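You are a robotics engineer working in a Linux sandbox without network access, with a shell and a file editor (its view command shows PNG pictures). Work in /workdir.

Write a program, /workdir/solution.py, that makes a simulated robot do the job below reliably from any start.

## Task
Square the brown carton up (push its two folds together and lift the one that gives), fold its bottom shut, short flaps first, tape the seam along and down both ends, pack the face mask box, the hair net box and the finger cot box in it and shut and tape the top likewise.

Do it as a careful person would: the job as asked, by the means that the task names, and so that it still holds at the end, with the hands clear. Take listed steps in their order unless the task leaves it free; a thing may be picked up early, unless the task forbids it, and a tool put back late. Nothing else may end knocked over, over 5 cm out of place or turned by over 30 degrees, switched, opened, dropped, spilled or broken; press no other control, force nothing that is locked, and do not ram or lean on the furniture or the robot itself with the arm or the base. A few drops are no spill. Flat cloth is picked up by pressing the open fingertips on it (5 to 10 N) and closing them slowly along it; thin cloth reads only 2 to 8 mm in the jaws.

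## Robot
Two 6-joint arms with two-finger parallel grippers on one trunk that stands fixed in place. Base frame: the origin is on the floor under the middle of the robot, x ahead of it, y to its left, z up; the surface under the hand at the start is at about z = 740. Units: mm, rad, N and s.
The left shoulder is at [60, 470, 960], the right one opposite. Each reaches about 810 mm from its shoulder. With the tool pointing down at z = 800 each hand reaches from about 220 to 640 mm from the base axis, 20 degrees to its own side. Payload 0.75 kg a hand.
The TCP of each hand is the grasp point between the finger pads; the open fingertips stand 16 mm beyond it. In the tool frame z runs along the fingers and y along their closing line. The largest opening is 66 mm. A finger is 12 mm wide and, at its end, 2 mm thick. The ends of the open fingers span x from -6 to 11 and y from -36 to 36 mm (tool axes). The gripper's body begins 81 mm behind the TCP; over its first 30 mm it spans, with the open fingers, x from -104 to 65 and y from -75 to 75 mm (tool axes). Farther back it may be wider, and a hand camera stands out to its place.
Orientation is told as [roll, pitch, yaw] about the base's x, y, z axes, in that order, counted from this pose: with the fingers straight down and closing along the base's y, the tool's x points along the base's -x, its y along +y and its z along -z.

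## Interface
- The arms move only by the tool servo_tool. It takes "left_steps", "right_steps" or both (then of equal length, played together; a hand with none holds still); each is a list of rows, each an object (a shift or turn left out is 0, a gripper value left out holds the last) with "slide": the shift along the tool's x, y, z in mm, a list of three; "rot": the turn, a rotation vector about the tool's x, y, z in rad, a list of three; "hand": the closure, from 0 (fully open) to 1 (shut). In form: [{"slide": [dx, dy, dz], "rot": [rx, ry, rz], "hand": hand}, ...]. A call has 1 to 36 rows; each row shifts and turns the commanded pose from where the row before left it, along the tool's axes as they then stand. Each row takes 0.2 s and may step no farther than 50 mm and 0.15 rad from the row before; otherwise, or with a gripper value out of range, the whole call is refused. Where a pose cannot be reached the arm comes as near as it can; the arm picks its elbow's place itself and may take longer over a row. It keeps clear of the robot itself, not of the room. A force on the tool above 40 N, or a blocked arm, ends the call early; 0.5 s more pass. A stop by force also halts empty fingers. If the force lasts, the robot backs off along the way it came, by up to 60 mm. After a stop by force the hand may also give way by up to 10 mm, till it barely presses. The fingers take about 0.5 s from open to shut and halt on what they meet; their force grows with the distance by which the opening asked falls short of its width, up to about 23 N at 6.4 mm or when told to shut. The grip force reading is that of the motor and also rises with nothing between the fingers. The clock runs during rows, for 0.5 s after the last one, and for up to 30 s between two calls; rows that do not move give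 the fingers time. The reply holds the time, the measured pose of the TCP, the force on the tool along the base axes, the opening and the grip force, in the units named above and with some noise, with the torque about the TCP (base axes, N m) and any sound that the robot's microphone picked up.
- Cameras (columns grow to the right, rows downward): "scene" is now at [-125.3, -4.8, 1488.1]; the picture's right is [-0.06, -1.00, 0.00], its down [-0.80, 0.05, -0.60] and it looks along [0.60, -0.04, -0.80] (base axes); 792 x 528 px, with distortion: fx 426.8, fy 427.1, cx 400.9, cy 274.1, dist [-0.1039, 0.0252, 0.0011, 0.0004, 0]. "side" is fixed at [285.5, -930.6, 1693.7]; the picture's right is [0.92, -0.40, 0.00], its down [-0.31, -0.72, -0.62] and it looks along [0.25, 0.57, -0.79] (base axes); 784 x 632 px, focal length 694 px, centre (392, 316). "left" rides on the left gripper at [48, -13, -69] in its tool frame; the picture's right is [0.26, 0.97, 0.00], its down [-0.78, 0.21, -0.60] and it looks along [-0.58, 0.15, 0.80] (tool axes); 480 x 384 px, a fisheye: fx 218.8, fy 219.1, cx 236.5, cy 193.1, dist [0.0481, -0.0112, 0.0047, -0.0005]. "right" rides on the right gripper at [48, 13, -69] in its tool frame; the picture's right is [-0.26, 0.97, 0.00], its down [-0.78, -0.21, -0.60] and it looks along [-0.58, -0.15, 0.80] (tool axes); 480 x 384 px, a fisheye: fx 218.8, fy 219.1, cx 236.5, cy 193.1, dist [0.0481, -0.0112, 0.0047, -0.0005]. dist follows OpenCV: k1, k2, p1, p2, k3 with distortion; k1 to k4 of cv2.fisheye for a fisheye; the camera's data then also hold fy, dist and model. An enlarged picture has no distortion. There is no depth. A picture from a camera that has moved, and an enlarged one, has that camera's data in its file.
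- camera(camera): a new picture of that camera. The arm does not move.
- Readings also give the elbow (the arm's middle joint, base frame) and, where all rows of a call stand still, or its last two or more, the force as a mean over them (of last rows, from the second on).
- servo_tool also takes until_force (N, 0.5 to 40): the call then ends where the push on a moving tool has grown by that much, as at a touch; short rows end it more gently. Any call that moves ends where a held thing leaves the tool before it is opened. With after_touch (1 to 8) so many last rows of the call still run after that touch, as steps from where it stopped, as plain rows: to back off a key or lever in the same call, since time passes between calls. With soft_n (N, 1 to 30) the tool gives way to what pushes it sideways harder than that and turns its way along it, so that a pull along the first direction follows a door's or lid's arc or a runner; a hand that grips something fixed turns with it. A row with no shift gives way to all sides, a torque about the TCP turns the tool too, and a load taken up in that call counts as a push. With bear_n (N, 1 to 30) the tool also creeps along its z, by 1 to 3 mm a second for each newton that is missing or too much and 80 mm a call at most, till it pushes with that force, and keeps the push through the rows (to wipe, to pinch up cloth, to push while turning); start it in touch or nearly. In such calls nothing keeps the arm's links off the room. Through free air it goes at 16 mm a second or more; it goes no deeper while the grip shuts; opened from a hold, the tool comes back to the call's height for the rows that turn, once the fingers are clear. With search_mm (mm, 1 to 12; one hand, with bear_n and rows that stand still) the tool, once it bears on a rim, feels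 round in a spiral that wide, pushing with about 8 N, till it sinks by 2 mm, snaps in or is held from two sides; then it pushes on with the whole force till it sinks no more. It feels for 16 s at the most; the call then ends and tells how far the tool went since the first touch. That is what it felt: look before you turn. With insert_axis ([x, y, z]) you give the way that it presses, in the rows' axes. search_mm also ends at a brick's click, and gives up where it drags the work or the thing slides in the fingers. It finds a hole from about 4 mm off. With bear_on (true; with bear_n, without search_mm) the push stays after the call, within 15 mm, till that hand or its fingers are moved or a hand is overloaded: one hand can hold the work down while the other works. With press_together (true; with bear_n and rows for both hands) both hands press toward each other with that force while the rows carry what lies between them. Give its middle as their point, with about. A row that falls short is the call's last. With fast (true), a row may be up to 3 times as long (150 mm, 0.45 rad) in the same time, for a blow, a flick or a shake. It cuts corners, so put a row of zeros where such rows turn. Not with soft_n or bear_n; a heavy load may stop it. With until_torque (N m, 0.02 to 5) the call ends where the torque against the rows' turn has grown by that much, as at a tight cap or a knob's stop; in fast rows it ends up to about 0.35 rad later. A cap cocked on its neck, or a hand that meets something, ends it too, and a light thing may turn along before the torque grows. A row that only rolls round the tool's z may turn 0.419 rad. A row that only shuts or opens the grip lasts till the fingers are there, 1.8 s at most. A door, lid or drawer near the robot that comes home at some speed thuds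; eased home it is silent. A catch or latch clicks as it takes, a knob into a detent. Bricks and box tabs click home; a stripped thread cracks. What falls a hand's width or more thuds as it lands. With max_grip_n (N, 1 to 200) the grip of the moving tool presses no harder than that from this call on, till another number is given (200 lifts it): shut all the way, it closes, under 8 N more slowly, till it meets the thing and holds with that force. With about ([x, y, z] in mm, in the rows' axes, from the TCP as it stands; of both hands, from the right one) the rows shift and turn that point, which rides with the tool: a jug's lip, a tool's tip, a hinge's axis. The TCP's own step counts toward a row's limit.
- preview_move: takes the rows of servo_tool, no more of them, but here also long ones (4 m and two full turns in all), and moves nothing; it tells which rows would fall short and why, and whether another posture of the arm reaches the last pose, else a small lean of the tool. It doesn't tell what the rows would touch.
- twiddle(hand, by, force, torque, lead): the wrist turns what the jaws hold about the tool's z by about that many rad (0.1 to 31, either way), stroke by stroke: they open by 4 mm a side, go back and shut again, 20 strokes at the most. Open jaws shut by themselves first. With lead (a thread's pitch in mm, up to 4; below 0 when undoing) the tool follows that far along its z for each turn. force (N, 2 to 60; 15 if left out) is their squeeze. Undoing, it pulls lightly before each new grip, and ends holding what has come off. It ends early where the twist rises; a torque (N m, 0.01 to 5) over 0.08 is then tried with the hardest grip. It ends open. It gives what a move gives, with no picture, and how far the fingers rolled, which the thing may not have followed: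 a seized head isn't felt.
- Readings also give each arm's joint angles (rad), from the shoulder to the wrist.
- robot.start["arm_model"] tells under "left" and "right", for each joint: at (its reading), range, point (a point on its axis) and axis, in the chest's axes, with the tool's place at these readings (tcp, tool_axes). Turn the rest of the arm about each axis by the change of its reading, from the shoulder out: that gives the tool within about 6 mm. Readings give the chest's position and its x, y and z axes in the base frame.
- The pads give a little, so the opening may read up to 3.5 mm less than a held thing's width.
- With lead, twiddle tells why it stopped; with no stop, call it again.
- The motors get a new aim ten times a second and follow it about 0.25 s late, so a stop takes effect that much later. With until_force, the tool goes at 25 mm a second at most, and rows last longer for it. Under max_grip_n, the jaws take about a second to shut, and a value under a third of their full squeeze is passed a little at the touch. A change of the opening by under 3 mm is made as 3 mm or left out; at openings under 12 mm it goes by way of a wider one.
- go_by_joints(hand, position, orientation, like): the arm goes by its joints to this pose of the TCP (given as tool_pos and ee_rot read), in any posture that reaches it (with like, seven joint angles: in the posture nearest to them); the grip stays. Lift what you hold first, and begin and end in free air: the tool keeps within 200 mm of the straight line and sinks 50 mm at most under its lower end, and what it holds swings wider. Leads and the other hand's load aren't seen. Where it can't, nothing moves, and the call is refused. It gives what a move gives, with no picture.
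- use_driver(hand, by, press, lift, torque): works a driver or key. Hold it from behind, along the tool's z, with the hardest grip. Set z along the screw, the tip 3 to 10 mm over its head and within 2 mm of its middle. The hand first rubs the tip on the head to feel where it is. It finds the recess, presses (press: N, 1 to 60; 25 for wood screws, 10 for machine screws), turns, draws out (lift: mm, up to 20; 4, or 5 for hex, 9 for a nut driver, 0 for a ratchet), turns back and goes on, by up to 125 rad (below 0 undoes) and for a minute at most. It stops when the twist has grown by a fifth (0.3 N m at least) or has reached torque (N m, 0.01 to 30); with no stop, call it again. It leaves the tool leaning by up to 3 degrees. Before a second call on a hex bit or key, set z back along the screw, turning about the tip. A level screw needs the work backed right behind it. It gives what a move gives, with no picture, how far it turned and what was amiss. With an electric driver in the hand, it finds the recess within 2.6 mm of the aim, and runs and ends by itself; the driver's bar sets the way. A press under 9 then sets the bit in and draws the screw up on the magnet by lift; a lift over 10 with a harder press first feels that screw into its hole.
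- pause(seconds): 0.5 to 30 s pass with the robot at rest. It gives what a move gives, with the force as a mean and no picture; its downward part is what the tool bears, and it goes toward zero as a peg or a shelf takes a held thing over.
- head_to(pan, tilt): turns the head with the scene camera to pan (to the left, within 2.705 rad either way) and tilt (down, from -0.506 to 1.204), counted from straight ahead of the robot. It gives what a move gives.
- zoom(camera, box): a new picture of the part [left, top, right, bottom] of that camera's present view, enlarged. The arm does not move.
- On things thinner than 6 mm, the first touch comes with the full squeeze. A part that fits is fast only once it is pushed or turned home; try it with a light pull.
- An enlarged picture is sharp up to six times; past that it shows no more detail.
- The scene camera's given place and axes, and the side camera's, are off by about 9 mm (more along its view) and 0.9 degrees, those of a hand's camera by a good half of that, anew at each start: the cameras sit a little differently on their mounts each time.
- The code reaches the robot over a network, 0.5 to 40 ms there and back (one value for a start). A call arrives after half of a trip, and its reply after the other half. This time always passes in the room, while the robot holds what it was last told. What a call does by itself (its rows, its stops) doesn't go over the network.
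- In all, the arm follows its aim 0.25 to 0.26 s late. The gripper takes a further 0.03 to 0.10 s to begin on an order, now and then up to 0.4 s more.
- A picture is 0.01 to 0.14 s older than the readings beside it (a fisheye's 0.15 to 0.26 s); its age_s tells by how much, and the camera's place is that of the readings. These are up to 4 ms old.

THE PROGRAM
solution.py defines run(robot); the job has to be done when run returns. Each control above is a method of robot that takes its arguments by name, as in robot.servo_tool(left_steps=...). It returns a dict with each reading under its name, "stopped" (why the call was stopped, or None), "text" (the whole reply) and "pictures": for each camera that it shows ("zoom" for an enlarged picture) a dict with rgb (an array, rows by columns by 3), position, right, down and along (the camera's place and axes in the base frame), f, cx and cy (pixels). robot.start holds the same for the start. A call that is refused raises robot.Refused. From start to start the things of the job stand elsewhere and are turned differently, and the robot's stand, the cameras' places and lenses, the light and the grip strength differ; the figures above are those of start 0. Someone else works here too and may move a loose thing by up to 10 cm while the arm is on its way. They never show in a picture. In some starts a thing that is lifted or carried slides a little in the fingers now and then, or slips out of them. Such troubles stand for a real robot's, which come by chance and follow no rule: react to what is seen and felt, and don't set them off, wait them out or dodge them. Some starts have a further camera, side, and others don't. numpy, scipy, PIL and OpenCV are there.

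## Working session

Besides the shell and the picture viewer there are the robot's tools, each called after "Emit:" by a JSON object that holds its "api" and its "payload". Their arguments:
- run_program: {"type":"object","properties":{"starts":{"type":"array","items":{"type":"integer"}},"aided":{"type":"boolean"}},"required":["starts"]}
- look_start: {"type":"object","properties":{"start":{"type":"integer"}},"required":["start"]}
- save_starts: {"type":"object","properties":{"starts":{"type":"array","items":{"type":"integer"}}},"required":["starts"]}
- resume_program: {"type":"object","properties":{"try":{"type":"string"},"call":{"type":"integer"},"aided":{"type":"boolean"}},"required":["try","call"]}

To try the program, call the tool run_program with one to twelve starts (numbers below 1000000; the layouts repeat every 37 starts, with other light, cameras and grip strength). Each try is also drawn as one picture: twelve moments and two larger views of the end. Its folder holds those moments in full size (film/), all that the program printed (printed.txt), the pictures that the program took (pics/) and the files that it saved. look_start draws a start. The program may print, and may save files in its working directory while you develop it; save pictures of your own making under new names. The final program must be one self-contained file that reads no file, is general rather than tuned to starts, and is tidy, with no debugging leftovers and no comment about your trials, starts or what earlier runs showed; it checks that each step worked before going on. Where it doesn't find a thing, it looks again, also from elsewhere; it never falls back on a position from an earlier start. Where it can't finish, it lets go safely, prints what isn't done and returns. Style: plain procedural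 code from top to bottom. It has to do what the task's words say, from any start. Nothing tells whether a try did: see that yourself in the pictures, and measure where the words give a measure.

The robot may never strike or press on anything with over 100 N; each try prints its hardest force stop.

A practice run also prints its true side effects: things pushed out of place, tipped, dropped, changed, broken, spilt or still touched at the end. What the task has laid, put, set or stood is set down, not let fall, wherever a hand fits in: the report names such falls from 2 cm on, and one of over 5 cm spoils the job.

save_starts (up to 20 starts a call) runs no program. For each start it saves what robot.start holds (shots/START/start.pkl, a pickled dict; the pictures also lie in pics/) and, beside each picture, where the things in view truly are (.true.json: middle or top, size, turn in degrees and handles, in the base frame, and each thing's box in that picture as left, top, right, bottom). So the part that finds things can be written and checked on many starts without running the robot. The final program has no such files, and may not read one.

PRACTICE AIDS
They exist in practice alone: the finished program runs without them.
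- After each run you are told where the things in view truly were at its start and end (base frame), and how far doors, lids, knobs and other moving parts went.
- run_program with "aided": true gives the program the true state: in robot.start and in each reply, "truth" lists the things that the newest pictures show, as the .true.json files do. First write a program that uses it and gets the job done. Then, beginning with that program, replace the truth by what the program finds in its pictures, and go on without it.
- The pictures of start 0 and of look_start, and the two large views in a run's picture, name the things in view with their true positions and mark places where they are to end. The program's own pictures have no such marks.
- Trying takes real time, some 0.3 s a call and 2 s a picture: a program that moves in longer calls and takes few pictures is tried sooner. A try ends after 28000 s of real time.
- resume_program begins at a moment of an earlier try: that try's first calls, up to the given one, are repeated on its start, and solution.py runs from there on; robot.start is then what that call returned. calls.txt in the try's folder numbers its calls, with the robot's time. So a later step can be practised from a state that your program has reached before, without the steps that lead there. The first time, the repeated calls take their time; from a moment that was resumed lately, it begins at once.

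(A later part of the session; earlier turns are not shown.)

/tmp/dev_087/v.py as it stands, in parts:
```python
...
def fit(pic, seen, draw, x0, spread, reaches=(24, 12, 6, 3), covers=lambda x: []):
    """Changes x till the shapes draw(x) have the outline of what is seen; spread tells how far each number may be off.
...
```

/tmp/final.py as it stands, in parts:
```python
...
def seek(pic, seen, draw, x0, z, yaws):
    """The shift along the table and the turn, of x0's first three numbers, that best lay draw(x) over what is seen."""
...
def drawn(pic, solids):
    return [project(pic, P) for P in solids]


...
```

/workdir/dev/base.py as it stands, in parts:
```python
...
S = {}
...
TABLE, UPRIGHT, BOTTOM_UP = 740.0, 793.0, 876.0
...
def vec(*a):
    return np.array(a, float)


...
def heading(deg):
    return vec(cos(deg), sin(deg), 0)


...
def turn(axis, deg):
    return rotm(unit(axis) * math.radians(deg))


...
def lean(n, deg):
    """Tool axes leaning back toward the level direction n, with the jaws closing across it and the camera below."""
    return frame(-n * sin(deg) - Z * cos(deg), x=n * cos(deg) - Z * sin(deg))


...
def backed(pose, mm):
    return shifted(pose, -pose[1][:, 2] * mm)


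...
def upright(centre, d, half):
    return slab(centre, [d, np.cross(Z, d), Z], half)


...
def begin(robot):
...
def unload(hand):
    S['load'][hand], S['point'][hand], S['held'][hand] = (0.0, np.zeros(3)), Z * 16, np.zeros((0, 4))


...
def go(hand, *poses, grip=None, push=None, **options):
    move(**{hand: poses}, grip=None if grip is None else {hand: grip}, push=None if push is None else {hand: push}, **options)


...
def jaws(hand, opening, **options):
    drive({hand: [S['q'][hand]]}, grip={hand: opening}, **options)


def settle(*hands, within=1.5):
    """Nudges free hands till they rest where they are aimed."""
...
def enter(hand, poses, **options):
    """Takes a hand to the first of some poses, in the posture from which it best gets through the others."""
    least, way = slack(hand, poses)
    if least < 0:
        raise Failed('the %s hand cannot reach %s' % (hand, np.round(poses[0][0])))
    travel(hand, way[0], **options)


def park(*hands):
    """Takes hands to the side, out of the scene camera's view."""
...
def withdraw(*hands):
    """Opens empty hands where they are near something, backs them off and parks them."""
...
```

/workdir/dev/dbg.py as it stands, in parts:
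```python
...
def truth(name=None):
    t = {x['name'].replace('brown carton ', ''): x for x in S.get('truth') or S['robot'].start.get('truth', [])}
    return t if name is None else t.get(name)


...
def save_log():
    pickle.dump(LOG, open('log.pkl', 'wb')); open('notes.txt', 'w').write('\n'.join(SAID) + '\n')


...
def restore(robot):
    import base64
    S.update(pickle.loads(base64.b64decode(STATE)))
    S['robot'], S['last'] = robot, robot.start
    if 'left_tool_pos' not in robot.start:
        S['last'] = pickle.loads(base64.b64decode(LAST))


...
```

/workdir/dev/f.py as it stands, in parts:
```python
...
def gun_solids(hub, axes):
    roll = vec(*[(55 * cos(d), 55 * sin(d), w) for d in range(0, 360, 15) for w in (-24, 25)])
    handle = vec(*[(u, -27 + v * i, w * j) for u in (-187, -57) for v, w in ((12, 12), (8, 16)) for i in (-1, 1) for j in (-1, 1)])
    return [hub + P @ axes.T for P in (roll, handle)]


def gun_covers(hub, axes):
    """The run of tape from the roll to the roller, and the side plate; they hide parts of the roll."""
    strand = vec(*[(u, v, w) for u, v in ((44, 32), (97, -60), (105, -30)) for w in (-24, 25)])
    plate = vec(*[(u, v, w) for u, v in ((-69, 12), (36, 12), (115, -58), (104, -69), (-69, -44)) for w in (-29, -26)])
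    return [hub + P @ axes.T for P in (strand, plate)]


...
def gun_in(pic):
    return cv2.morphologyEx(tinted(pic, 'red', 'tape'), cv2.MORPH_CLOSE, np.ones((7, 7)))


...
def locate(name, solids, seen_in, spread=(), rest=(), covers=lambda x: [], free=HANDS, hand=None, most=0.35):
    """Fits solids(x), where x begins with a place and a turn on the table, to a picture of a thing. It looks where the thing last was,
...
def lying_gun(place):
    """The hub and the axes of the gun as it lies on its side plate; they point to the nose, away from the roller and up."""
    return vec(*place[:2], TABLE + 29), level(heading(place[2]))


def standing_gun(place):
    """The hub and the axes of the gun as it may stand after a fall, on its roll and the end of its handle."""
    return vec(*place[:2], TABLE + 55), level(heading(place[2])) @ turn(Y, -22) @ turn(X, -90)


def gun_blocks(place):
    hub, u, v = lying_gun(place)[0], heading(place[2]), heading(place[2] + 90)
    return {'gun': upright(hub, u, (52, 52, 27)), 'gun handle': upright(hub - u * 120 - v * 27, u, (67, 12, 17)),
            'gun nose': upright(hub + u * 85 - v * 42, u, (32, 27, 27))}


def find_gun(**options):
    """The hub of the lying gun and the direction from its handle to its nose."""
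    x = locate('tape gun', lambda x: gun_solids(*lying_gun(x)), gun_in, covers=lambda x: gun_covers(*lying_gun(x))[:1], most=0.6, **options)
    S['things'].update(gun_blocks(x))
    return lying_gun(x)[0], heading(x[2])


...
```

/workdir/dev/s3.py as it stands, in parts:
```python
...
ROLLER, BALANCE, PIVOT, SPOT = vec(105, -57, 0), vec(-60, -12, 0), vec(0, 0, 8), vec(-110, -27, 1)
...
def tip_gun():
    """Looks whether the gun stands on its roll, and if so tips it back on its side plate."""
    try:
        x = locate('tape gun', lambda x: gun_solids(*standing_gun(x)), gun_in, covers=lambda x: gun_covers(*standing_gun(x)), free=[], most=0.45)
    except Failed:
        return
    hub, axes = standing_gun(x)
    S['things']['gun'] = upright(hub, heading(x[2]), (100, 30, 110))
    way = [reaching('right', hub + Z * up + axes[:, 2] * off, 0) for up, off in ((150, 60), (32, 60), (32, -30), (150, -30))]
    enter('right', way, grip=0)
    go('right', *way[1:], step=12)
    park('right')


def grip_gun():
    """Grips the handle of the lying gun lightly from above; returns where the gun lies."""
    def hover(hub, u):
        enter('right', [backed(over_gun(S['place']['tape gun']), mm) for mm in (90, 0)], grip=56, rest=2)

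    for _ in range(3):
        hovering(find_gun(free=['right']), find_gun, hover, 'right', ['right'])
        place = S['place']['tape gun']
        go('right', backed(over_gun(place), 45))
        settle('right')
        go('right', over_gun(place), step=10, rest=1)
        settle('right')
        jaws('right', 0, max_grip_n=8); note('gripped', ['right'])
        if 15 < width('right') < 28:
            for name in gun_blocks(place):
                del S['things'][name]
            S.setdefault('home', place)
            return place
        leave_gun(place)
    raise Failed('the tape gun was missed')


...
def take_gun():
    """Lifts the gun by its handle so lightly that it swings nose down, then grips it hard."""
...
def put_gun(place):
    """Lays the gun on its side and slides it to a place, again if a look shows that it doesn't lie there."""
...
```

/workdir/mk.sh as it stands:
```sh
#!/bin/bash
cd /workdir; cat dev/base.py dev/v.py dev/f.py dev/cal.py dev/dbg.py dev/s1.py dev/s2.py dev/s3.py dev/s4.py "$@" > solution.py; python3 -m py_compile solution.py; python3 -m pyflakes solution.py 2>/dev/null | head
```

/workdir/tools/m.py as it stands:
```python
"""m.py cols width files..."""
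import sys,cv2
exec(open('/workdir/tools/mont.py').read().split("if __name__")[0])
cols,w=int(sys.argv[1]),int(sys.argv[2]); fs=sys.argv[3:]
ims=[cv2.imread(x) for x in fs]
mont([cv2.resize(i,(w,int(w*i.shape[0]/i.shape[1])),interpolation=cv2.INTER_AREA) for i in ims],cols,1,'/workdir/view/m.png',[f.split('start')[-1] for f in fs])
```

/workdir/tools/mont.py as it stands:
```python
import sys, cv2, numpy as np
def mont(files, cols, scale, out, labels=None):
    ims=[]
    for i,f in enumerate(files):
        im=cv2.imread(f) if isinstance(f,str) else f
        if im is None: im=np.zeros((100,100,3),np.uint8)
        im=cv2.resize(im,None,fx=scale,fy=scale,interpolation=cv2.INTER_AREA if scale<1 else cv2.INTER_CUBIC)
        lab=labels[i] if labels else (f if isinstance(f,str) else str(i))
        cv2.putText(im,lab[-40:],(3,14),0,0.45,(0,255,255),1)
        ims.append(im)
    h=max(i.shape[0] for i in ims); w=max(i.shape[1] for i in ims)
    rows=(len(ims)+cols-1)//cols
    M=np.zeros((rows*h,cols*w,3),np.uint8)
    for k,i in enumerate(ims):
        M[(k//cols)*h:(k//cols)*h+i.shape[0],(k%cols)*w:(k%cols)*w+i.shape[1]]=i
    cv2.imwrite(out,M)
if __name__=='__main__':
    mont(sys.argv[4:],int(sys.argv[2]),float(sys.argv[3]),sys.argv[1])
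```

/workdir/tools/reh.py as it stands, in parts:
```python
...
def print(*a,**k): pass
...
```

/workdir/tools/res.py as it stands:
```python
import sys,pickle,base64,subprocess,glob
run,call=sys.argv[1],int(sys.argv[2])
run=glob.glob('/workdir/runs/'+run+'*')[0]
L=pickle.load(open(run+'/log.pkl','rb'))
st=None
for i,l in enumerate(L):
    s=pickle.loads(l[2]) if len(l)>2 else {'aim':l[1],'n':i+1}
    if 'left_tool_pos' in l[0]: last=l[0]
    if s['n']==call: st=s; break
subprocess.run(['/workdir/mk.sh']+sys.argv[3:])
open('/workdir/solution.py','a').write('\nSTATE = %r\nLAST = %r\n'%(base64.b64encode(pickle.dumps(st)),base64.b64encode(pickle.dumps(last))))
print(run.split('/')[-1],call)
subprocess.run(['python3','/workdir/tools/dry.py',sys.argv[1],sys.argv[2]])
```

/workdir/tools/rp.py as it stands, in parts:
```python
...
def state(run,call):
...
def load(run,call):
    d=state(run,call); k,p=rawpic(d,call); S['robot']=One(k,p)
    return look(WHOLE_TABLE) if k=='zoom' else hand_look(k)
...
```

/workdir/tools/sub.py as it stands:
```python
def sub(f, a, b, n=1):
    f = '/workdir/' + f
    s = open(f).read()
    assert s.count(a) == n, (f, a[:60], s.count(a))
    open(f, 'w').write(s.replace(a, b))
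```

```bash
cd /workdir && cat dev/v.py
```

```text
# ---------------------------------------------------------------- pictures

TINTS = {'card': (51, 32, 0.135), 'tape': (58, 11, 0.47), 'red': (0, 22, 0.45),
         'face mask': (224, 20, 0.33), 'hair net': (291, 30, 0.3), 'finger cot': (81, 11, 0.42)}
CORNERS = vec(*[(i, j, k) for i in (-1, 1) for j in (-1, 1) for k in (-1, 1)])


def corners(block):
    return block[0] + CORNERS * block[2] @ block[1]


def project(pic, P):
    """Pixels of base-frame points in a picture."""
    d = (P - pic['position']) @ np.array([pic['right'], pic['down'], pic['along']]).T
    xy, k = d[..., :2] / np.maximum(d[..., 2:], 5), pic.get('dist')
    if pic.get('model') == 'fisheye':
        r = np.linalg.norm(d[..., :2], axis=-1, keepdims=True) + 1e-9
        t = np.arctan2(r, d[..., 2:])
        xy = d[..., :2] / r * t * np.polyval([*k[::-1], 1], t * t)
    elif k is not None:
        xy = xy * np.polyval([k[1], k[0], 1], (xy * xy).sum(-1, keepdims=True))
    return xy * (pic['f'], pic.get('fy', pic['f'])) + (pic['cx'], pic['cy'])


def pixels(rows, columns):
    return np.dstack(np.meshgrid(np.arange(columns), np.arange(rows)))


def rays(pic, uv):
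    """Directions of the pixels of an undistorted picture."""
    return (uv - vec(pic['cx'], pic['cy'])) / pic['f'] @ np.array([pic['right'], pic['down']]) + pic['along']


def on_level(pic, uv, z):
    d = rays(pic, uv)
    return pic['position'] + d * (z - pic['position'][2]) / d[..., 2:]


def moved(pic, x):
    """A camera shifted by x[:3] and turned by x[3:] degrees."""
    R = rotm(np.radians(x[3:]))
    return dict(pic, position=pic['position'] + x[:3], **{k: R @ pic[k] for k in ('right', 'down', 'along')})


def sampled(pic, image, P):
    """An image's values at the points P, of shape (rows, columns, 3); zero outside it."""
    return cv2.remap(image, project(pic, P).astype(np.float32), None, cv2.INTER_LINEAR)


def table_grid(xs, ys, z=TABLE):
    return np.dstack([*np.meshgrid(xs, ys, indexing='ij'), np.full((len(xs), len(ys)), z)])


def table_colour(pic):
    """The colour of the table, which is the palest wide thing in view."""
    rgb = sampled(pic, pic['rgb'], table_grid(np.arange(340, 680, 8), np.arange(-750, 150, 8))).reshape(-1, 3)
    rgb = rgb[rgb[:, 2] > 25]
    return np.median(rgb[rgb[:, 2] >= np.percentile(rgb[:, 2], 80)], axis=0)


def developed(pic):
    """Adds hue, chroma and lightness against the table, and where the robot doesn't block the view."""
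    rgb = cv2.GaussianBlur(pic['rgb'].astype(np.float32), (0, 0), 1.0) / np.float32(pic['white']) + 0.05
    u, v = np.log(rgb[..., 0] / rgb[..., 1]), np.log(rgb[..., 1] / rgb[..., 2])
    pic = dict(pic, smooth=cv2.GaussianBlur(np.float32(pic['rgb']), (0, 0), 0.6), hue=np.degrees(np.arctan2(v, u)), chroma=np.hypot(u, v), light=rgb.max(2))
    ahead = on_level(pic, pixels(*u.shape), 865)[..., 0] - 25 * (pic['position'][0] > 0)
    arms = np.uint8(ahead < 180)
    for ball in pic['robot']:
        d = ball[:3] - pic['position']
        if d @ pic['along'] > ball[3]:
            cv2.circle(arms, np.int32(project(pic, ball[:3])), int(pic['f'] * ball[3] * np.linalg.norm(d) / (d @ pic['along']) ** 2), 1, -1)
    grey = np.uint8((pic['light'] < 0.6) & (tinted(pic, 'card') < 0.3) & (pic['chroma'] < 0.3))
    hidden = (arms & cv2.morphologyEx(grey, cv2.MORPH_OPEN, np.ones((5, 5))) > 0) | (pic['rgb'].max(2) == 0)
    pic['clear'] = 1 - cv2.dilate(np.float32(hidden | (ahead < 140)), np.ones((7, 7)))
    return pic


def bare(pic):
    """A picture without what developing added, to be kept in little memory."""
    return {key: value for key, value in pic.items() if key not in ('smooth', 'hue', 'chroma', 'light', 'clear')}


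def tinted(pic, *names):
    """How surely each pixel has one of the named colours."""
    found = 0
    for hue, spread, chroma in (TINTS[name] for name in names):
        near = np.abs((pic['hue'] - hue + 180) % 360 - 180) < spread
        found = np.maximum(found, near * np.clip((pic['chroma'] / chroma - 0.65) / 0.7, 0, 1))
    return np.float32(found)


def face_table():
    """Turns the head to the table and notes the scene camera's data and the table's colour in it."""
    take(S['robot'].head_to(pan=-0.17, tilt=0.9))
    pic = take(S['robot'].camera(camera='scene'))['pictures']['scene']
    S['white']['scene'], S['head'] = table_colour(pic), dict(pic, rgb=pic['rgb'].shape[1::-1])


def look(points):
    """An enlarged picture of the scene camera round the points."""
    u = project(S['head'], points)
    box = np.clip([u.min(0) - 8, u.max(0) + 8], [(0, 0), (60, 60)], [np.subtract(S['head']['rgb'], 60), S['head']['rgb']])
    pic = take(S['robot'].zoom(camera='scene', box=box.ravel().astype(int).tolist()))['pictures']['zoom']
    spheres = np.vstack([balls(h, joints(h), held=False) for h in HANDS]) + vec(0, 0, 0, 22)
    return developed(dict(moved(pic, S['scene']), white=S['white']['scene'], robot=spheres))


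def hand_view(hand):
    """A hand camera's picture without its distortion, centred a little ahead of the fingertips."""
    raw = take(S['robot'].camera(camera=hand))['pictures'][hand]
    p, R = read_pose(hand)
    A = frame(R @ vec(-0.3, 0, 0.95), y=-R[:, 0])
    pic = dict(position=vec(*raw['position']), right=A[:, 0], down=A[:, 1], along=A[:, 2], f=250.0, cx=352.0, cy=192.0)
    pic['rgb'] = sampled(raw, raw['rgb'], pic['position'] + rays(pic, pixels(448, 704)))
    fingers = np.vstack([np.linspace((2, s * (width(hand) / 2 + 1), 13, 9), (-2, s * (width(hand) / 2 + 15), -40, 22), 12) for s in (-1, 1)])
    fingers[:, :3] = p + fingers[:, :3] @ R.T
    if hand not in S['white']:
        S['white'][hand] = table_colour(raw)
    other = HANDS[hand == 'left']
    return dict(pic, white=S['white'][hand], robot=np.vstack([fingers, balls(other, joints(other), held=False) + vec(0, 0, 0, 10)]))


def hand_camera_error(hand, q, pic, mount, bias):
    """The shift and turn of a hand's camera, at the joint readings q, that come from its mount and the joints' offsets."""
    (p0, R0), (p, R) = tool_at(hand, q), tool_at(hand, q + bias)
    return p + R @ (R0.T @ (pic['position'] - p0) + mount[:3]) - pic['position'], R @ rotm(np.radians(mount[3:])) @ R0.T


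def hand_look(hand):
    pic = developed(hand_view(hand))
    shift, R = hand_camera_error(hand, joints(hand) - S['bias'][hand], pic, S['mount'][hand], S['bias'][hand])
    return moved(pic, np.r_[shift, np.degrees(rotv(R))])


# ---------------------------------------------------------------- fitting shapes to pictures

def rim(shapes, covers):
    """Points on the outline of convex shapes, each given by its corners' pixels, where no cover hides it.
    Each point is told by two corners and its share of the way between them; the outward normals follow."""
    U, starts = np.vstack(shapes + covers), np.cumsum([0] + [len(u) for u in shapes + covers])
    hulls = [k + cv2.convexHull(np.float32(u), returnPoints=False).ravel() for k, u in zip(starts, shapes + covers)]
    normals = [(U[np.roll(h, -1)] - U[h]) @ vec((0, -1), (1, 0)) for h in hulls]
    rows = [(i, j, (k + 0.5) / count, *unit(n)) for h, normal in zip(hulls[:len(shapes)], normals) for i, j, n in zip(h, np.roll(h, -1), normal)
            for count in [min(80, int(np.linalg.norm(n) / 6 + 0.6))] for k in range(count)]
    i, j, t, n = (part.squeeze() for part in np.hsplit(np.array(rows + [(0, 0, 0, 0, 0)] * 2), [1, 2, 3]))
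    i, j, t = i.astype(int), j.astype(int), t[:, None]
    keep = n.any(1)
    for k, (h, normal) in enumerate(zip(hulls, normals)):
        for out in (0.2, 4) if k < len(shapes) else (-5, 5):
            keep &= ((U[i] + (U[j] - U[i]) * t + n * out) @ normal.T > (U[h] * normal).sum(1)).any(1)
    return i[keep], j[keep], t[keep], n[keep]


def edges(pic, seen, u, n, reach):
    """How far from each pixel u along its normal the seen patch ends (nan if it doesn't), and whether the view is clear there."""
    def along(image, steps):
        return cv2.remap(image, np.float32(u[:, None] + n[:, None] * steps[..., None]), None, cv2.INTER_LINEAR)

    w = 3 + reach // 6
    s = np.arange(-reach - w, reach + w + 1)
    total, hidden = np.cumsum(along(seen, s), 1), np.cumsum(1 - along(pic['clear'], s), 1)
    clear = hidden[:, 2 * w:] - hidden[:, :-2 * w] < 0.5
    step = (2 * total[:, w:-w] - total[:, :-2 * w] - total[:, 2 * w:]) / w * clear
    best = (step * (1 - 0.4 * np.abs(s[w:-w]) / reach)).argmax(1)
    fine = (best - reach + 0.5)[:, None] + np.arange(-4.5, 5.6, 0.5)
    rgb = along(pic['smooth'], fine)
    rise = np.maximum(np.diff((rgb * (rgb[:, -1:] - rgb[:, :1])).sum(2)), 1e-4)[:, 4:-4] ** 3
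    off = (rise * (fine[:, 4:-5] + 0.25)).sum(1) / rise.sum(1)
    return np.where(step[np.arange(len(u)), best] > 0.4, off, np.nan), clear[:, reach]


def fit(pic, seen, draw, x0, spread, reaches=(24, 12, 6, 3), covers=lambda x: []):
    """Changes x till the shapes draw(x) have the outline of what is seen; spread tells how far each number may be off.
    Returns x, the weight matrix of what the picture tells about it, and the share of the outline that disagrees."""
    x, spread = vec(*x0), vec(*spread)
    for reach in np.repeat(reaches, 2):
        i, j, t, n = rim(draw(x), covers(x))
        if len(i) < 12:
            return x, np.zeros((len(x), len(x))), 1.0
        U = np.array([np.vstack(draw(x + d)) for d in np.vstack([x * 0, np.diag(spread / 100)])])
        u = U[:, i] + (U[:, j] - U[:, i]) * t
        off, clear = edges(pic, seen, u[0], n, reach)
        J, found, off, change = ((u[1:] - u[0]) * n).sum(2).T * 100, np.isfinite(off), np.nan_to_num(off), x * 0
        for scale in (reach, reach / 2, reach / 4, reach / 4):
            left = off - J @ change
            trust = found / (1 + (left / scale) ** 2) ** 2 / (4 + reach)
            weight = J.T * trust @ J
            change = np.linalg.solve(weight + np.eye(len(x)), J.T * trust @ off - (x - x0) / spread)
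        x += change * spread
    return x, weight / np.outer(spread, spread), 1 - (found & (np.abs(left) < 3.5)).sum() / ((clear | found).sum() + 3)


def seek(pic, seen, draw, x0, z, yaws):
    """The shift along the table and the turn, of x0's first three numbers, that best lay draw(x) over what is seen."""
    small, tried = cv2.resize((seen - 0.3) * pic['clear'], None, fx=0.2, fy=0.2, interpolation=cv2.INTER_AREA), []
    h, w = small.shape
    for yaw in yaws:
        x, shape = vec(*x0[:2], x0[2] + yaw, *x0[3:]), np.zeros_like(small)
        for u in draw(x):
            cv2.fillConvexPoly(shape, cv2.convexHull(np.int32(u * 1.6 - 3)), 1, shift=3)
        _, best, _, at = cv2.minMaxLoc(cv2.matchTemplate(np.pad(small, ((h // 2,), (w // 2,))), shape, cv2.TM_CCORR))
        x[:2] = on_level(pic, project(pic, vec(*x[:2], z)) + (at - vec(w // 2, h // 2)) * 5, z)[:2]
        tried.append((best * (1 - abs(yaw) / 4000), x))
    return max(tried, key=lambda t: t[0])[1]


def drawn(pic, solids):
    return [project(pic, P) for P in solids]
```

```bash
cd /workdir && cat /tmp/a.py; grep -h 'SEEN tape gun' runs/087*/notes.txt | grep -v right | grep -o 'bad[0-9.]*' | sort | uniq -c | tr '\n' ' '
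```

```text
exec(open('/workdir/tools/rp.py').read())
ims=[]
for run,n,x0 in (('084_start35',371,(393,-570,0)),('084_start35',373,(420,-150,0)),('085_start8',311,(393,-470,0))):
    pic=load(run,n); x=vec(*x0)
    sol=lambda x: drawn(pic,gun_solids(*standing_gun(x)))
    x=seek(pic,gun_in(pic),sol,x,TABLE+55,range(-180,181,12)); x=seek(pic,gun_in(pic),sol,x,TABLE+55,range(-180,181,6))
    x,w,bad=fit(pic,gun_in(pic),sol,x,(20,20,6),covers=lambda x: drawn(pic,gun_covers(*standing_gun(x))))
    print(run,n,x.round(),bad); ims.append(overlay(pic,sol(x),gun_in(pic),drawn(pic,gun_covers(*standing_gun(x)))))
show(ims)
      4 bad0.20       6 bad0.21       4 bad0.22       8 bad0.23      10 bad0.24       9 bad0.25       5 bad0.26       6 bad0.27       6 bad0.28       6 bad0.29       5 bad0.30       3 bad0.31       3 bad0.32       4 bad0.33       3 bad0.35       1 bad0.36       1 bad0.37       1 bad0.39 
```

```bash
cd /workdir && cat > /tmp/a.py <<'E'
exec(open('/workdir/tools/rp.py').read())
ims=[]
def both(run,n,x0):
    pic=load(run,n); out=[]
    for model,cov,z in ((standing_gun,2,55),(lying_gun,1,29)):
        x=vec(*x0)
        sol=lambda x: drawn(pic,gun_solids(*model(x)))
        x=seek(pic,gun_in(pic),sol,x,TABLE+z,range(-180,181,12)); x=seek(pic,gun_in(pic),sol,x,TABLE+z,range(-180,181,6))
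        x,w,bad=fit(pic,gun_in(pic),sol,x,(20,20,6),covers=lambda x: drawn(pic,gun_covers(*model(x))[:cov]))
        out.append((x.round(),round(bad,2)))
    print(run,n,out)
for a in (('084_start35',371,(393,-570,0)),('084_start35',373,(420,-150,0)),('085_start8',311,(393,-470,0))): both(*a)
import re
for r in ('087_start37','087_start2','087_start9','087_start13','087_start16'):
    L=[l.split() for l in open('/workdir/runs/%s/notes.txt'%r) if 'SEEN tape gun [' in l]
    for l in L[1:4:2]:
        both(r,int(l[0]),(420,-560,0))
E
python3 /tmp/a.py
```

```text
084_start35 371 [(array([ 387., -574.,  -21.]), np.float64(0.38)), (array([ 397., -573.,  -29.]), np.float64(0.77))]
084_start35 373 [(array([ 395., -575.,  -20.]), np.float64(0.24)), (array([ 381., -587.,  146.]), np.float64(0.59))]
085_start8 311 [(array([ 350., -438.,   84.]), np.float64(0.41)), (array([ 371., -447.,   62.]), np.float64(0.21))]
087_start37 285 [(array([ 441., -472.,   18.]), np.float64(0.58)), (array([ 460., -488.,   -0.]), np.float64(0.3))]
087_start37 609 [(array([ 394., -537.,   20.]), np.float64(0.46)), (array([ 404., -557.,   -0.]), np.float64(0.31))]
087_start2 284 [(array([ 432., -421.,   -2.]), np.float64(0.87)), (array([ 325., -424.,  159.]), np.float64(0.88))]
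087_start2 619 [(array([ 388., -526.,   41.]), np.float64(0.46)), (array([ 405., -542.,   21.]), np.float64(0.36))]
087_start9 267 [(array([ 397., -517.,   20.]), np.float64(0.46)), (array([ 411., -538.,   -0.]), np.float64(0.26))]
087_start9 621 [(array([ 377., -517.,   21.]), np.float64(0.5)), (array([ 391., -538.,    0.]), np.float64(0.33))]
087_start13 278 [(array([ 436., -538.,   21.]), np.float64(0.33)), (array([ 446., -558.,    1.]), np.float64(0.2))]
087_start13 628 [(array([ 419., -562.,   20.]), np.float64(0.35)), (array([ 429., -582.,   -1.]), np.float64(0.23))]
087_start16 280 [(array([ 446., -576.,   30.]), np.float64(0.28)), (array([ 459., -595.,   10.]), np.float64(0.23))]
087_start16 604 [(array([ 438., -596.,   21.]), np.float64(0.34)), (array([ 448., -617.,    1.]), np.float64(0.2))]
```

```bash
cd /workdir && cat > /tmp/p.py <<'E'
exec(open('/workdir/tools/sub.py').read())
sub('dev/f.py','''def find_gun(**options):''','''def find_gun(most=0.6, **options):''')
sub('dev/f.py','''gun_covers(*lying_gun(x))[:1], most=0.6, **options)''','''gun_covers(*lying_gun(x))[:1], most=most, **options)''')
sub('dev/s3.py','''    """Looks whether the gun stands on its roll, and if so tips it back on its side plate."""
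    try:
        x = locate('tape gun', lambda x: gun_solids(*standing_gun(x)), gun_in, covers=lambda x: gun_covers(*standing_gun(x)), free=[], most=0.45)
    except Failed:
        return
    hub, axes = standing_gun(x)
''','''    """Looks how the fallen gun lies; if it stands on its roll, tips it back on its side plate."""
    try:
        return find_gun(0.45, free=['right'])
    except Failed:
        x = locate('tape gun', lambda x: gun_solids(*standing_gun(x)), gun_in, covers=lambda x: gun_covers(*standing_gun(x)), free=['right'], most=0.5)
    hub, axes = standing_gun(x)
''')
E
cat tools/sub.py; python3 /tmp/p.py; grep -n 'MARK\|GUN\|brace\|backing' runs/087_start9/notes.txt | head -40; grep -n "fallen" dev/*.py | grep -v '^dev/e'
```

```text
def sub(f, a, b, n=1):
    f = '/workdir/' + f
    s = open(f).read()
    assert s.count(a) == n, (f, a[:60], s.count(a))
    open(f, 'w').write(s.replace(a, b))
1:0 MARK 0
29:126 MARK 1
47:163 MARK 2
57:189 MARK 3
81:262 MARK 4
88:282 GUN [-131 -26 2 -46 0 0] bad0.27 true th-45 psi1 sp[-128 -24 2] rollerr[3 -2 0]
89:285 GUN [-128 -27 2 -45 0 0] bad0.24 true th-46 psi0 sp[-126 -28 2] rollerr[2 -2 2]
97:293 GUN [-130 -25 2 -45 0 0] bad0.24 true th-45 psi0 sp[-126 -26 3] rollerr[4 -2 2]
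98:300 brace c[357 -197 876] yaw-64 sh88 B90/-/90/90 T0/-0/2/-0 | l p[392 -85 945] e[1 1 2] r0.8 F[5 -5 23] w24
110:327 backing c[358 -198 876] yaw-63 sh88 B90/-/90/90 T0/-0/1/0 | l p[305 -71 908] e[0 1 1] r0.2 F[-2 6 2] w64
111:328 GUN [-140 -25 2 -46 0 -1] bad0.24 true th-46 psi0 sp[-135 -25 3] rollerr[4 -1 1]
119:339 GUN [-138 -25 2 -47 0 0] bad0.15 true th-46 psi-1 sp[-135 -26 2] rollerr[3 3 -2]
128:361 MARK 5
138:387 MARK 6
156:443 MARK 7
174:490 MARK 8
192:537 MARK 9
219:616 MARK 10
226:636 GUN [-125 -25 2 -42 0 1] bad0.37 true th-42 psi1 sp[-121 -25 3] rollerr[4 -2 1]
227:639 GUN [-123 -26 1 -41 0 0] bad0.23 true th-41 psi1 sp[-120 -26 3] rollerr[3 -2 2]
235:647 GUN [-125 -26 2 -41 0 0] bad0.29 true th-41 psi1 sp[-121 -26 3] rollerr[3 -3 4]
236:654 brace c[359 -200 792] yaw-67 sh88 B90/-/90/90 T90/90/90/90 | l p[393 -89 861] e[-2 1 2] r0.3 F[-4 4 20] w24
248:676 backing c[360 -201 792] yaw-67 sh88 B90/-/90/90 T90/90/90/90 | l p[310 -72 825] e[0 1 1] r0.1 F[-3 4 2] w64
249:677 GUN [-129 -26 2 -41 0 0] bad0.17 true th-41 psi1 sp[-124 -25 3] rollerr[5 -1 1]
258:687 GUN [-126 -25 2 -41 -1 0] bad0.26 true th-41 psi-1 sp[-124 -25 2] rollerr[3 3 -3]
266:708 MARK 11
dev/base.py:273:    S.update(robot=robot, last=robot.start, heard=[], things=dict(FIXED, clutter=CLUTTER), loose=set(HANDS), scene=np.zeros(6), fallen=set())
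dev/f.py:188:    """The middle and the long direction of a box; one that has fallen may lie higher and tilted."""
dev/f.py:189:    spread = (12, 8, 8) if name in S['fallen'] else (1, 0.5, 0.5)
dev/s3.py:87:    """Looks how the fallen gun lies; if it stands on its roll, tips it back on its side plate."""
dev/s3.py:288:        S['fallen'].add('tape gun')
dev/s3.py:293:    if 'tape gun' in S['fallen']:
dev/s4.py:198:            S['fallen'].add(name)
```

```bash
cd /workdir && grep -n '' runs/084_start35/notes.txt | sed -n '70,125p' | cut -c1-200; python3 - <<'E'
exec(open('/workdir/tools/rp.py').read())
state('084_start35',370); a=set(S)
print({k:S[k] for k in ('tacked','stage','home','rest','aside','carried','work','place') if k in S}, S['held'], list(S['things']))
state('087_start9',300); print(set(S)-a, a-set(S))
E
```

```text
70:229 out c[364 -201 876] yaw-63 sh88 B84/103/-1/42 T0/-0/-0/2
71:230 rolled c[365 -200 877] yaw-63 sh88 B88/89/-1/74 T0/-0/-1/2 | l p[329 -78 945] e[1 0 5] r1.1 F[-2 1 3] w3
72:237 on c[364 -201 876] yaw-63 sh88 B89/90/-1/78 T0/-0/0/2 | r p[399 -181 958] e[4 0 4] r0.7 F[0 0 10] w40
73:240 down c[364 -201 876] yaw-63 sh88 B90/90/-1/90 T0/-0/1/1 | r p[397 -182 947] e[2 -1 2] r0.6 F[4 1 21] w40
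74:247 swing 12 6.5 lag 1 c[364 -200 876] yaw-63 sh88 B90/90/11/90 T0/-0/0/2
75:249 swing 30 8.3 lag 3 c[365 -200 876] yaw-63 sh88 B90/90/28/90 T0/-0/-0/2
76:250 swing 50 7.8 lag -2 c[365 -200 876] yaw-63 sh88 B90/90/54/90 T0/-0/-0/2
77:251 swing 70 6.3 lag -6 c[364 -201 876] yaw-63 sh88 B90/90/78/90 T0/-0/0/2
78:252 swing 86 6.2 lag -0 c[364 -201 876] yaw-63 sh88 B90/90/90/90 T0/-0/0/1
79:253 straddle c[364 -201 876] yaw-63 sh88 B90/90/90/90 T0/-0/1/1 | l p[332 -116 945] e[1 1 4] r0.6 F[2 -4 18] w60
80:254 away c[361 -202 876] yaw-63 sh88 B90/90/90/90 T0/-0/2/-1
81:255 MARK 4
82:258 SEEN carton [363 -197 -64 89 90 90 90 90] bad0.13 d0.5 c[361 -202 876] yaw-63 sh88 B90/90/90/90 T0/-/2/-1
83:260 SEEN tape gun [417 -419 -12] bad0.46 d0.8 err[3. 4.]
84:262 SEEN tape gun right [420 -422 -12] bad0.46 d0.7 err[5. 1.]
85:267 gripped c[361 -202 876] yaw-63 sh88 B90/90/90/90 T0/-0/2/- | r p[304 -427 776] e[-2 -2 -2] r0.6 F[-1 0 1] w22
86:267 PLAN ground [420 -422 -12] cost0.00 [1 1 1 1]
87:270 hard c[361 -202 876] yaw-63 sh88 B90/90/90/90 T0/-/2/-1 | r p[443 -455 1024] e[-1 0 0] r0.3 F[5 0 -4] w22
88:271 GUN [-128 -26 1 -44 0 0] bad0.25 true th-43 psi-1 sp[-123 -25 1] rollerr[5 3 -3]
89:274 GUN [-130 -27 -1 -43 0 -1] bad0.20 true th-43 psi-1 sp[-124 -26 1] rollerr[7 4 -1]
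90:275 -40 28 > -32 4 28 th-43 psi-1 c 4 -4
91:[rip]
92:276 -40 4 > -42 5 16 th-43 psi1 c 4 -3
93:[rip, rip, rip, rip]
94:277 95 4 > 83 1 16 th-42 psi2 c 4 -3
95:[snap]
96:280 GUN [-130 -26 -2 -43 0 0] bad0.25 true th-42 psi-1 sp[-123 -26 0] rollerr[7 3 -2]
97:287 brace c[362 -202 876] yaw-63 sh88 B90/-/90/90 T0/-0/2/-0 | l p[396 -84 938] e[-1 3 -2] r0.9 F[-6 9 22] w0
98:290 -148 -36 > -150 2 -33 th-42 psi-1 c 4 -3
99:[rip]
100:291 -124 -36 > -141 0 -45 th-43 psi6 c 5 -3
101:[rip]
102:292 -124 0 > -140 2 -5 th-43 psi6 c 5 -2
103:296 -104 35 > -113 -1 35 th-42 psi0 c 5 -2
104:[rip]
105:297 -104 11 > -110 5 15 th-42 psi-0 c 5 -2
106:[rip, rip, rip, rip]
107:[rip, rip, rip]
108:299 126 11 > 115 -4 14 th-43 psi0 c 5 -2
109:302 GUN [-133 -24 2 -43 0 -1] bad0.25 true th-42 psi-0 sp[-125 -25 4] rollerr[8 -2 1]
110:305 160 -4 > 162 0 -6 th-42 psi-1 c 6 -1
111:[rip]
112:306 136 -4 > 138 0 -10 th-41 psi-2 c 6 -1
113:[rip, rip]
114:307 136 -45 > 138 0 -49 th-41 psi-3 c 6 -1
115:[snap]
116:310 PLAN ground [400 -540 0] cost0.00 [1 1 1 1]
117:312 GUN [-131 -26 2 -44 -1 0] bad0.22 true th-42 psi-2 sp[-126 -24 3] rollerr[5 8 -5]
118:314 nose c[367 -196 894] yaw-63 sh88 B90/-/90/90 T-0/0/1/1 | r p[462 -564 990] e[0 2 1] r0.5 F[1 1 0] w22
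119:316 laid c[368 -196 897] yaw-63 sh88 B90/-/90/90 T-0/0/1/1 | r p[267 -565 779] e[-2 1 2] r0.6 F[-4 -1 6] w22
120:321 SEEN tape gun [383 -534 -1] bad0.44 d0.7
121:324 SEEN carton [135 221 -82 90 90 90 90 90] bad0.89 d9.8 c[341 560 942] yaw-8 sh88 B90/-/90/90 T-0/0/1/1
122:326 SEEN carton wide [54 148 -45 88 90 90 90 90] bad0.91 d8.5 c[341 560 942] yaw-8 sh88 B90/-/90/90 T-0/0/1/1
123:329 SEEN carton left [502 -405 -5 89 90 90 88 90] bad0.85 d8.5 c[281 -126 935] yaw-160 sh88 B90/-/90/90 T-0/0/1/1
124:331 SEEN carton right [280 -113 -55 89 90 90 90 90] bad0.40 d1.7 c[281 -127 936] yaw-160 sh88 B90/-/90/90 T-0/0/1/1
125:332 TAPE 20 24 28 29 50 70 94 108 113 129 19 27 17 30 34 37 6 48 13 8 min 6
{'tacked': True, 'stage': 4, 'home': array([ 420.31, -422.04,  -12.18]), 'rest': array([ 400., -540.,    0.]), 'aside': 0, 'work': (array([ 365., -195.,    0.]), array([ 0.42, -0.91,  0.  ])), 'place': {'carton': array([ 351.27,  -50.76, -121.46]), 'tape gun': array([ 414.4 , -538.35,   -1.05]), 'face mask box': array([287.42, 339.13,   0.99]), 'hair net box': array([288.3 , 251.03,   0.92]), 'finger cot box': array([289.5 , 164.75,   0.77])}} {'left': array([], shape=(0, 4), dtype=float64), 'right': array([], shape=(0, 4), dtype=float64)} ['table', 'stand', 'mast', 'back', 'carton', 'face mask', 'hair net', 'finger cot', 'tray']
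{'carried', 'first', 'side'} set()
```

```bash
cd /workdir && grep -n '' runs/084_start35/notes.txt | sed -n '126,160p' | cut -c1-160; cat > dev/e32.py <<'E'

def run(robot):
    begin(robot); restore(robot)
    S['fallen'] = {'tape gun'}
    S['white'].setdefault('right', S['white']['scene']); S['white'].setdefault('left', S['white']['scene'])
    try:
        unload('right')
        withdraw('right')
        print(truth('red tape gun'))
        tip_gun()
        find_gun()
        print(truth('red tape gun'))
        take_gun()
        put_gun(S['home'])
        print(truth('red tape gun'))
    finally:
        save_log()
E
python3 tools/res.py 084_start35 370 dev/t1.py dev/e32.py 2>&1 | tail -8
```

```text
126:[thud]
127:334 TAPE 5 6 6 6 7 8 10 8 7 13 min 5
128:336 TAPE 20 104 105 117 188 185 195 200 196 195 min 20
129:336 AGAIN the tape does not lie along the seam and down both ends
130:338 SEEN carton [345 -47 -54 87 90 90 90 90] bad0.77 d1.9 c[320 -34 829] yaw-121 sh88 B90/90/90/90 T-/1/-/1
131:341 SEEN carton wide [351 -51 -121 91 90 90 90 90] bad0.40 d0.5 c[320 -34 829] yaw-121 sh88 B90/90/90/90 T1/-/-/1
132:343 SEEN tape gun [383 -535 -1] bad0.38 d0.9 err[3. 5.]
133:345 SEEN tape gun right [387 -538 -1] bad0.49 d0.7 err[7. 1.]
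134:349 gripped c[320 -34 829] yaw-121 sh88 B90/90/90/90 T1/-/-/1 | r p[276 -562 777] e[-1 2 -1] r0.2 F[0 -1 2] w22
135:349 PLAN ground [417 -538 -1] cost0.06 [1 1 1 1]
136:350 slid c[320 -34 829] yaw-121 sh88 B90/90/90/90 T1/-/-/1 | r p[303 -564 779] e[-3 -1 1] r0.4 F[-4 0 1] w22
137:354 SEEN tape gun [410 -535 -1] bad0.34 d0.7 err[2. 6.]
138:356 SEEN tape gun right [414 -538 -1] bad0.47 d0.7 err[7. 2.]
139:365 gripped c[320 -34 829] yaw-121 sh88 B90/90/90/90 T1/-/-/1 | r p[303 -564 778] e[0 -1 0] r0.3 F[0 0 0] w22
140:STOP 367 stopped in row 11 (right hand): the held thing left the tool; the commanded pose is now the measured one
141:367 AGAIN a move was stopped: stopped in row 11 (right hand): the held thing left the tool; the commanded pose is now the measured one
142:369 SEEN carton [351 -51 -121 91 90 90 90 90] bad0.39 d0.6 c[320 -34 829] yaw-121 sh88 B90/90/90/90 T1/-/-/1
143:371 SEEN tape gun [393 -570 -28] bad0.76 d2.1 err[22. -9.]
144:374 SEEN tape gun wide [385 -597 138] bad0.81 d1.2 err[79. -58.]
145:377 SEEN tape gun right [401 -611 -40] bad0.53 d4.6 err[32. -43.]
146:FAILED the tape gun cannot be seen
dry ok 20 calls 41 s
084_start35 370
```

```bash
cd /workdir && sed -n 365,372p runs/084_start35/calls.txt; python3 tools/res.py 084_start35 368 dev/t1.py dev/e32.py 2>&1 | tail -8
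```

```text
365 622.6 s servo_tool
366 628.1 s servo_tool
367 631.6 s servo_tool
368 631.6 s zoom
369 631.7 s zoom
370 631.9 s zoom
371 632.0 s zoom
372 634.3 s servo_tool
dry ok 20 calls 41 s
084_start35 368
```

```bash
cd /workdir && python3 tools/res.py 084_start35 367 dev/t1.py dev/e32.py 2>&1 | tail -8
```

```text
dry ok 20 calls 41 s
084_start35 367
```

Emit:
{"api": "resume_program", "payload": {"try": "084_start35", "call": 367, "aided": true}}

```text
start 35: the program crashed; ended at 681 s after 36 calls; force stops 0; side effects: none; picture: runs/088_start35/film.png
truly, at the start (base frame, mm): brown carton middle [331.0, -70.0, 742.0], turned -72.0 degrees; face mask box middle [287.0, 335.0, 765.0], turned 1.0 degrees; brown carton inside top [288.0, -83.0, 828.0], turned -72.0 degrees; hair net box middle [288.0, 247.0, 763.0], turned 1.0 degrees; finger cot box middle [289.0, 161.0, 761.0], turned 1.0 degrees; order tray middle [288.0, 247.0, 745.0], turned 1.0 degrees; brown carton left bottom flap middle [234.0, -63.0, 749.0], turned to 0.0 degrees (shut 90.0, open 0.0); brown carton left wall middle [320.0, -36.0, 749.0], turned to 2.0 degrees (shut 90.0, open 0.0); brown carton front bottom flap middle [241.0, -98.0, 742.0], turned to 0.0 degrees (shut 90.0, open 0.0); brown carton left top flap middle [406.0, -9.0, 749.0], turned to 0.0 degrees (shut 90.0, open 0.0); brown carton front top flap middle [420.0, -41.0, 742.0], turned to 0.0 degrees (shut 90.0, open 0.0); brown carton back bottom flap middle [293.0, -260.0, 752.0], turned to 0.0 degrees (shut 90.0, open 0.0); brown carton back wall middle [382.0, -232.0, 752.0], turned to 178.0 degrees (shut 90.0, open 0.0); brown carton back top flap middle [472.0, -203.0, 752.0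], turned to 0.0 degrees (shut 90.0, open 0.0)
truly, at the end (base frame, mm): brown carton middle [322.0, -32.0, 742.0], turned -121.0 degrees; face mask box middle [287.0, 335.0, 765.0], turned 1.0 degrees; brown carton inside top [284.0, -9.0, 828.0], turned -121.0 degrees; hair net box middle [288.0, 247.0, 763.0], turned 1.0 degrees; finger cot box middle [289.0, 161.0, 761.0], turned 1.0 degrees; brown carton right top flap middle [334.0, -184.0, 828.0], turned to 1.1 degrees (shut 90.0, open 0.0); brown carton right wall middle [257.0, -138.0, 829.0], turned to 88.0 degrees (shut 90.0, open 0.0); brown carton right bottom flap middle [239.0, -77.0, 830.0], turned to 89.8 degrees (shut 90.0, open 0.0); brown carton back top flap middle [399.0, -86.0, 915.0], turned to 1.0 degrees (shut 90.0, open 0.0); brown carton back wall middle [319.0, -37.0, 915.0], turned to 92.0 degrees (shut 90.0, open 0.0); brown carton back bottom flap middle [275.0, -11.0, 872.0], turned to 90.1 degrees (shut 90.0, open 0.0); red tape gun middle [311.0, -598.0, 789.0], turned -37.0 degrees; brown carton front bottom flap middle [278.0, -6.0, 785.0], turned to 90.1 degrees (shut 90.0, open 0.0); brown carton front top flap middle [402.0, -81.0, 743.0], turned to 1.1 degrees (shut 90.0, open 0.0); brown carton left bottom flap middle [321.0, 57.0, 827.0], turned to 89.8 degrees (shut 90.0, open 0.0)
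truly, parts that move: brown carton left bottom flap turns from 90 (shut) to 0 (open) degrees: 0 at the start, 0 to 100.1 on the way, 89.8 at the end; brown carton left wall turns from 90 (shut) to 0 (open) degrees: 2 at the start, 2 to 114.8 on the way, 88 at the end; brown carton front bottom flap turns from 90 (shut) to 0 (open) degrees: 0 at the start, -1.5 to 90.3 on the way, 90.1 at the end; brown carton left top flap turns from 90 (shut) to 0 (open) degrees: 0 at the start, 0 to 1.2 on the way, 1.2 at the end; brown carton front top flap turns from 90 (shut) to 0 (open) degrees: 0 at the start, -0.7 to 2.4 on the way, 1.1 at the end; brown carton back bottom flap turns from 90 (shut) to 0 (open) degrees: 0 at the start, -0.8 to 90.3 on the way, 90.1 at the end; brown carton back wall turns from 90 (shut) to 0 (open) degrees: 178 at the start, 65.2 to 178 on the way, 92 at the end; brown carton back top flap turns from 90 (shut) to 0 (open) degrees: 0 at the start, -0.6 to 2.9 on the way, 1 at the end
{'name': 'red tape gun', 'centre': [337.0, -554.0, 789.0], 'size': [307.0, 125.0, 58.0], 'yaw': -19.0, 'tilt': 90, 'foot_top_z': [676.0, 903.0], 'handles': [[249.0, -523.0, 772.0]]}
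Traceback (most recent call last):
  File "solution.py", line 2340, in run
    find_gun()
    ~~~~~~~~^^
  File "solution.py", line 917, in find_gun
    x = locate('tape gun', lambda x: gun_solids(*lying_gun(x)), gun_in, covers=lambda x: gun_covers(*lying_gun(x))[:1], most=most, **options)
  File "solution.py", line 865, in locate
    raise Failed('the %s cannot be seen' % name)
<run_path>.Failed: the tape gun cannot be seen
```

```bash
cd /workdir && cat runs/088_start35/notes.txt; ls runs/088_start35/ runs/088_start35/film; python3 tools/m.py 4 420 runs/088_start35/ov_*.jpg
```

```text
371 SEEN tape gun [403 -576 -29] bad0.77 d1.7 err[32. -14.]
375 SEEN tape gun wide [384 -597 147] bad0.85 d0.8 err[81. -52.]
378 SEEN tape gun right [390 -597 -39] bad0.57 d6.4 err[21. -30.]
380 SEEN tape gun [466 -638 -23] bad0.70 d2.0 err[95. -80.]
386 SEEN tape gun wide [388 -575 -21] bad0.38 d1.7 err[16. -18.]
392 SEEN tape gun [377 -633 -42] bad0.79 d1.4 err[34. -20.]
398 SEEN tape gun wide [373 -630 -42] bad0.79 d1.3 err[31. -17.]
400 SEEN tape gun left [143 -1003 -561] bad1.00 d20.0 err[-133. -408.]
403 SEEN tape gun right [356 -656 -55] bad0.58 d8.4 err[17. -36.]
runs/088_start35/:
calls.txt
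film
film.png
log.pkl
notes.txt
ov_371_tape.jpg
ov_375_tape.jpg
ov_378_tape.jpg
ov_380_tape.jpg
ov_386_tape.jpg
ov_392_tape.jpg
ov_398_tape.jpg
ov_400_tape.jpg
ov_403_tape.jpg
pics
printed.txt
solution.py

runs/088_start35/film:
00_0s.png
01_30s.png
02_64s.png
03_95s.png
04_123s.png
05_164s.png
06_221s.png
07_275s.png
08_346s.png
09_430s.png
10_566s.png
11_681s.png
```

View /workdir/view/m.png

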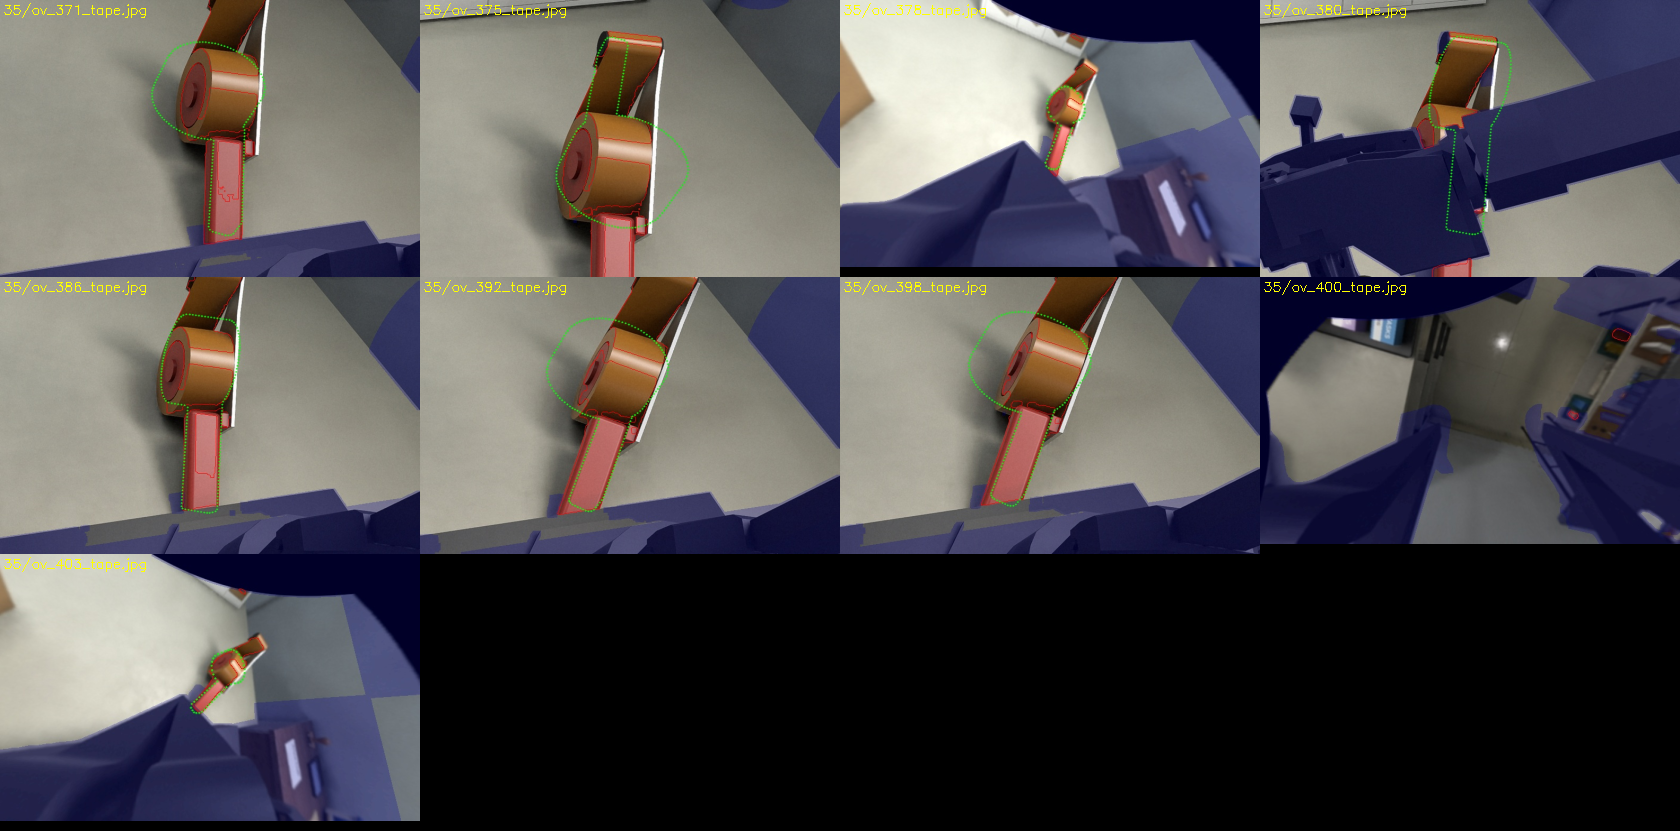

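```bash
cd /workdir && cat > /tmp/p.py <<'E'
exec(open('/workdir/tools/sub.py').read())
s=open('/workdir/dev/s3.py').read()
a=s[s.index("    hub, axes = standing_gun(x)\n"):s.index("def grip_gun")]
sub('dev/s3.py',a,'''    (hub, axes), u = standing_gun(x), heading(x[2])
    edge = vec(*hub[:2], TABLE) - axes[:, 2] * 25
    S['things'].update({name: upright(hub, u, (60, 30, 55)) for name in gun_blocks(x)})
    way = [(edge + turn(u, deg) @ (hub + axes @ SPOT - edge), turn(u, deg) @ lean(-u, 15)) for deg in (0, 25, 50)]
    enter('right', [backed(way[0], 90)] + way, grip=66, rest=2)
    settle('right')
    go('right', way[0], step=10)
    jaws('right', 0, max_grip_n=200)
    go('right', *way[1:], spin=0.06)
    jaws('right', 66)
    go('right', backed(way[-1], 80), step=8)
    park('right')


''')
sub('dev/s3.py',"if it stands on its roll, tips it back on its side plate","if it stands on its roll, takes its handle and tips it back on its side plate")
E
python3 /tmp/p.py; python3 tools/res.py 084_start35 367 dev/t1.py dev/e32.py 2>&1 | tail -8
```

```text
dry ok 20 calls 41 s
084_start35 367
```

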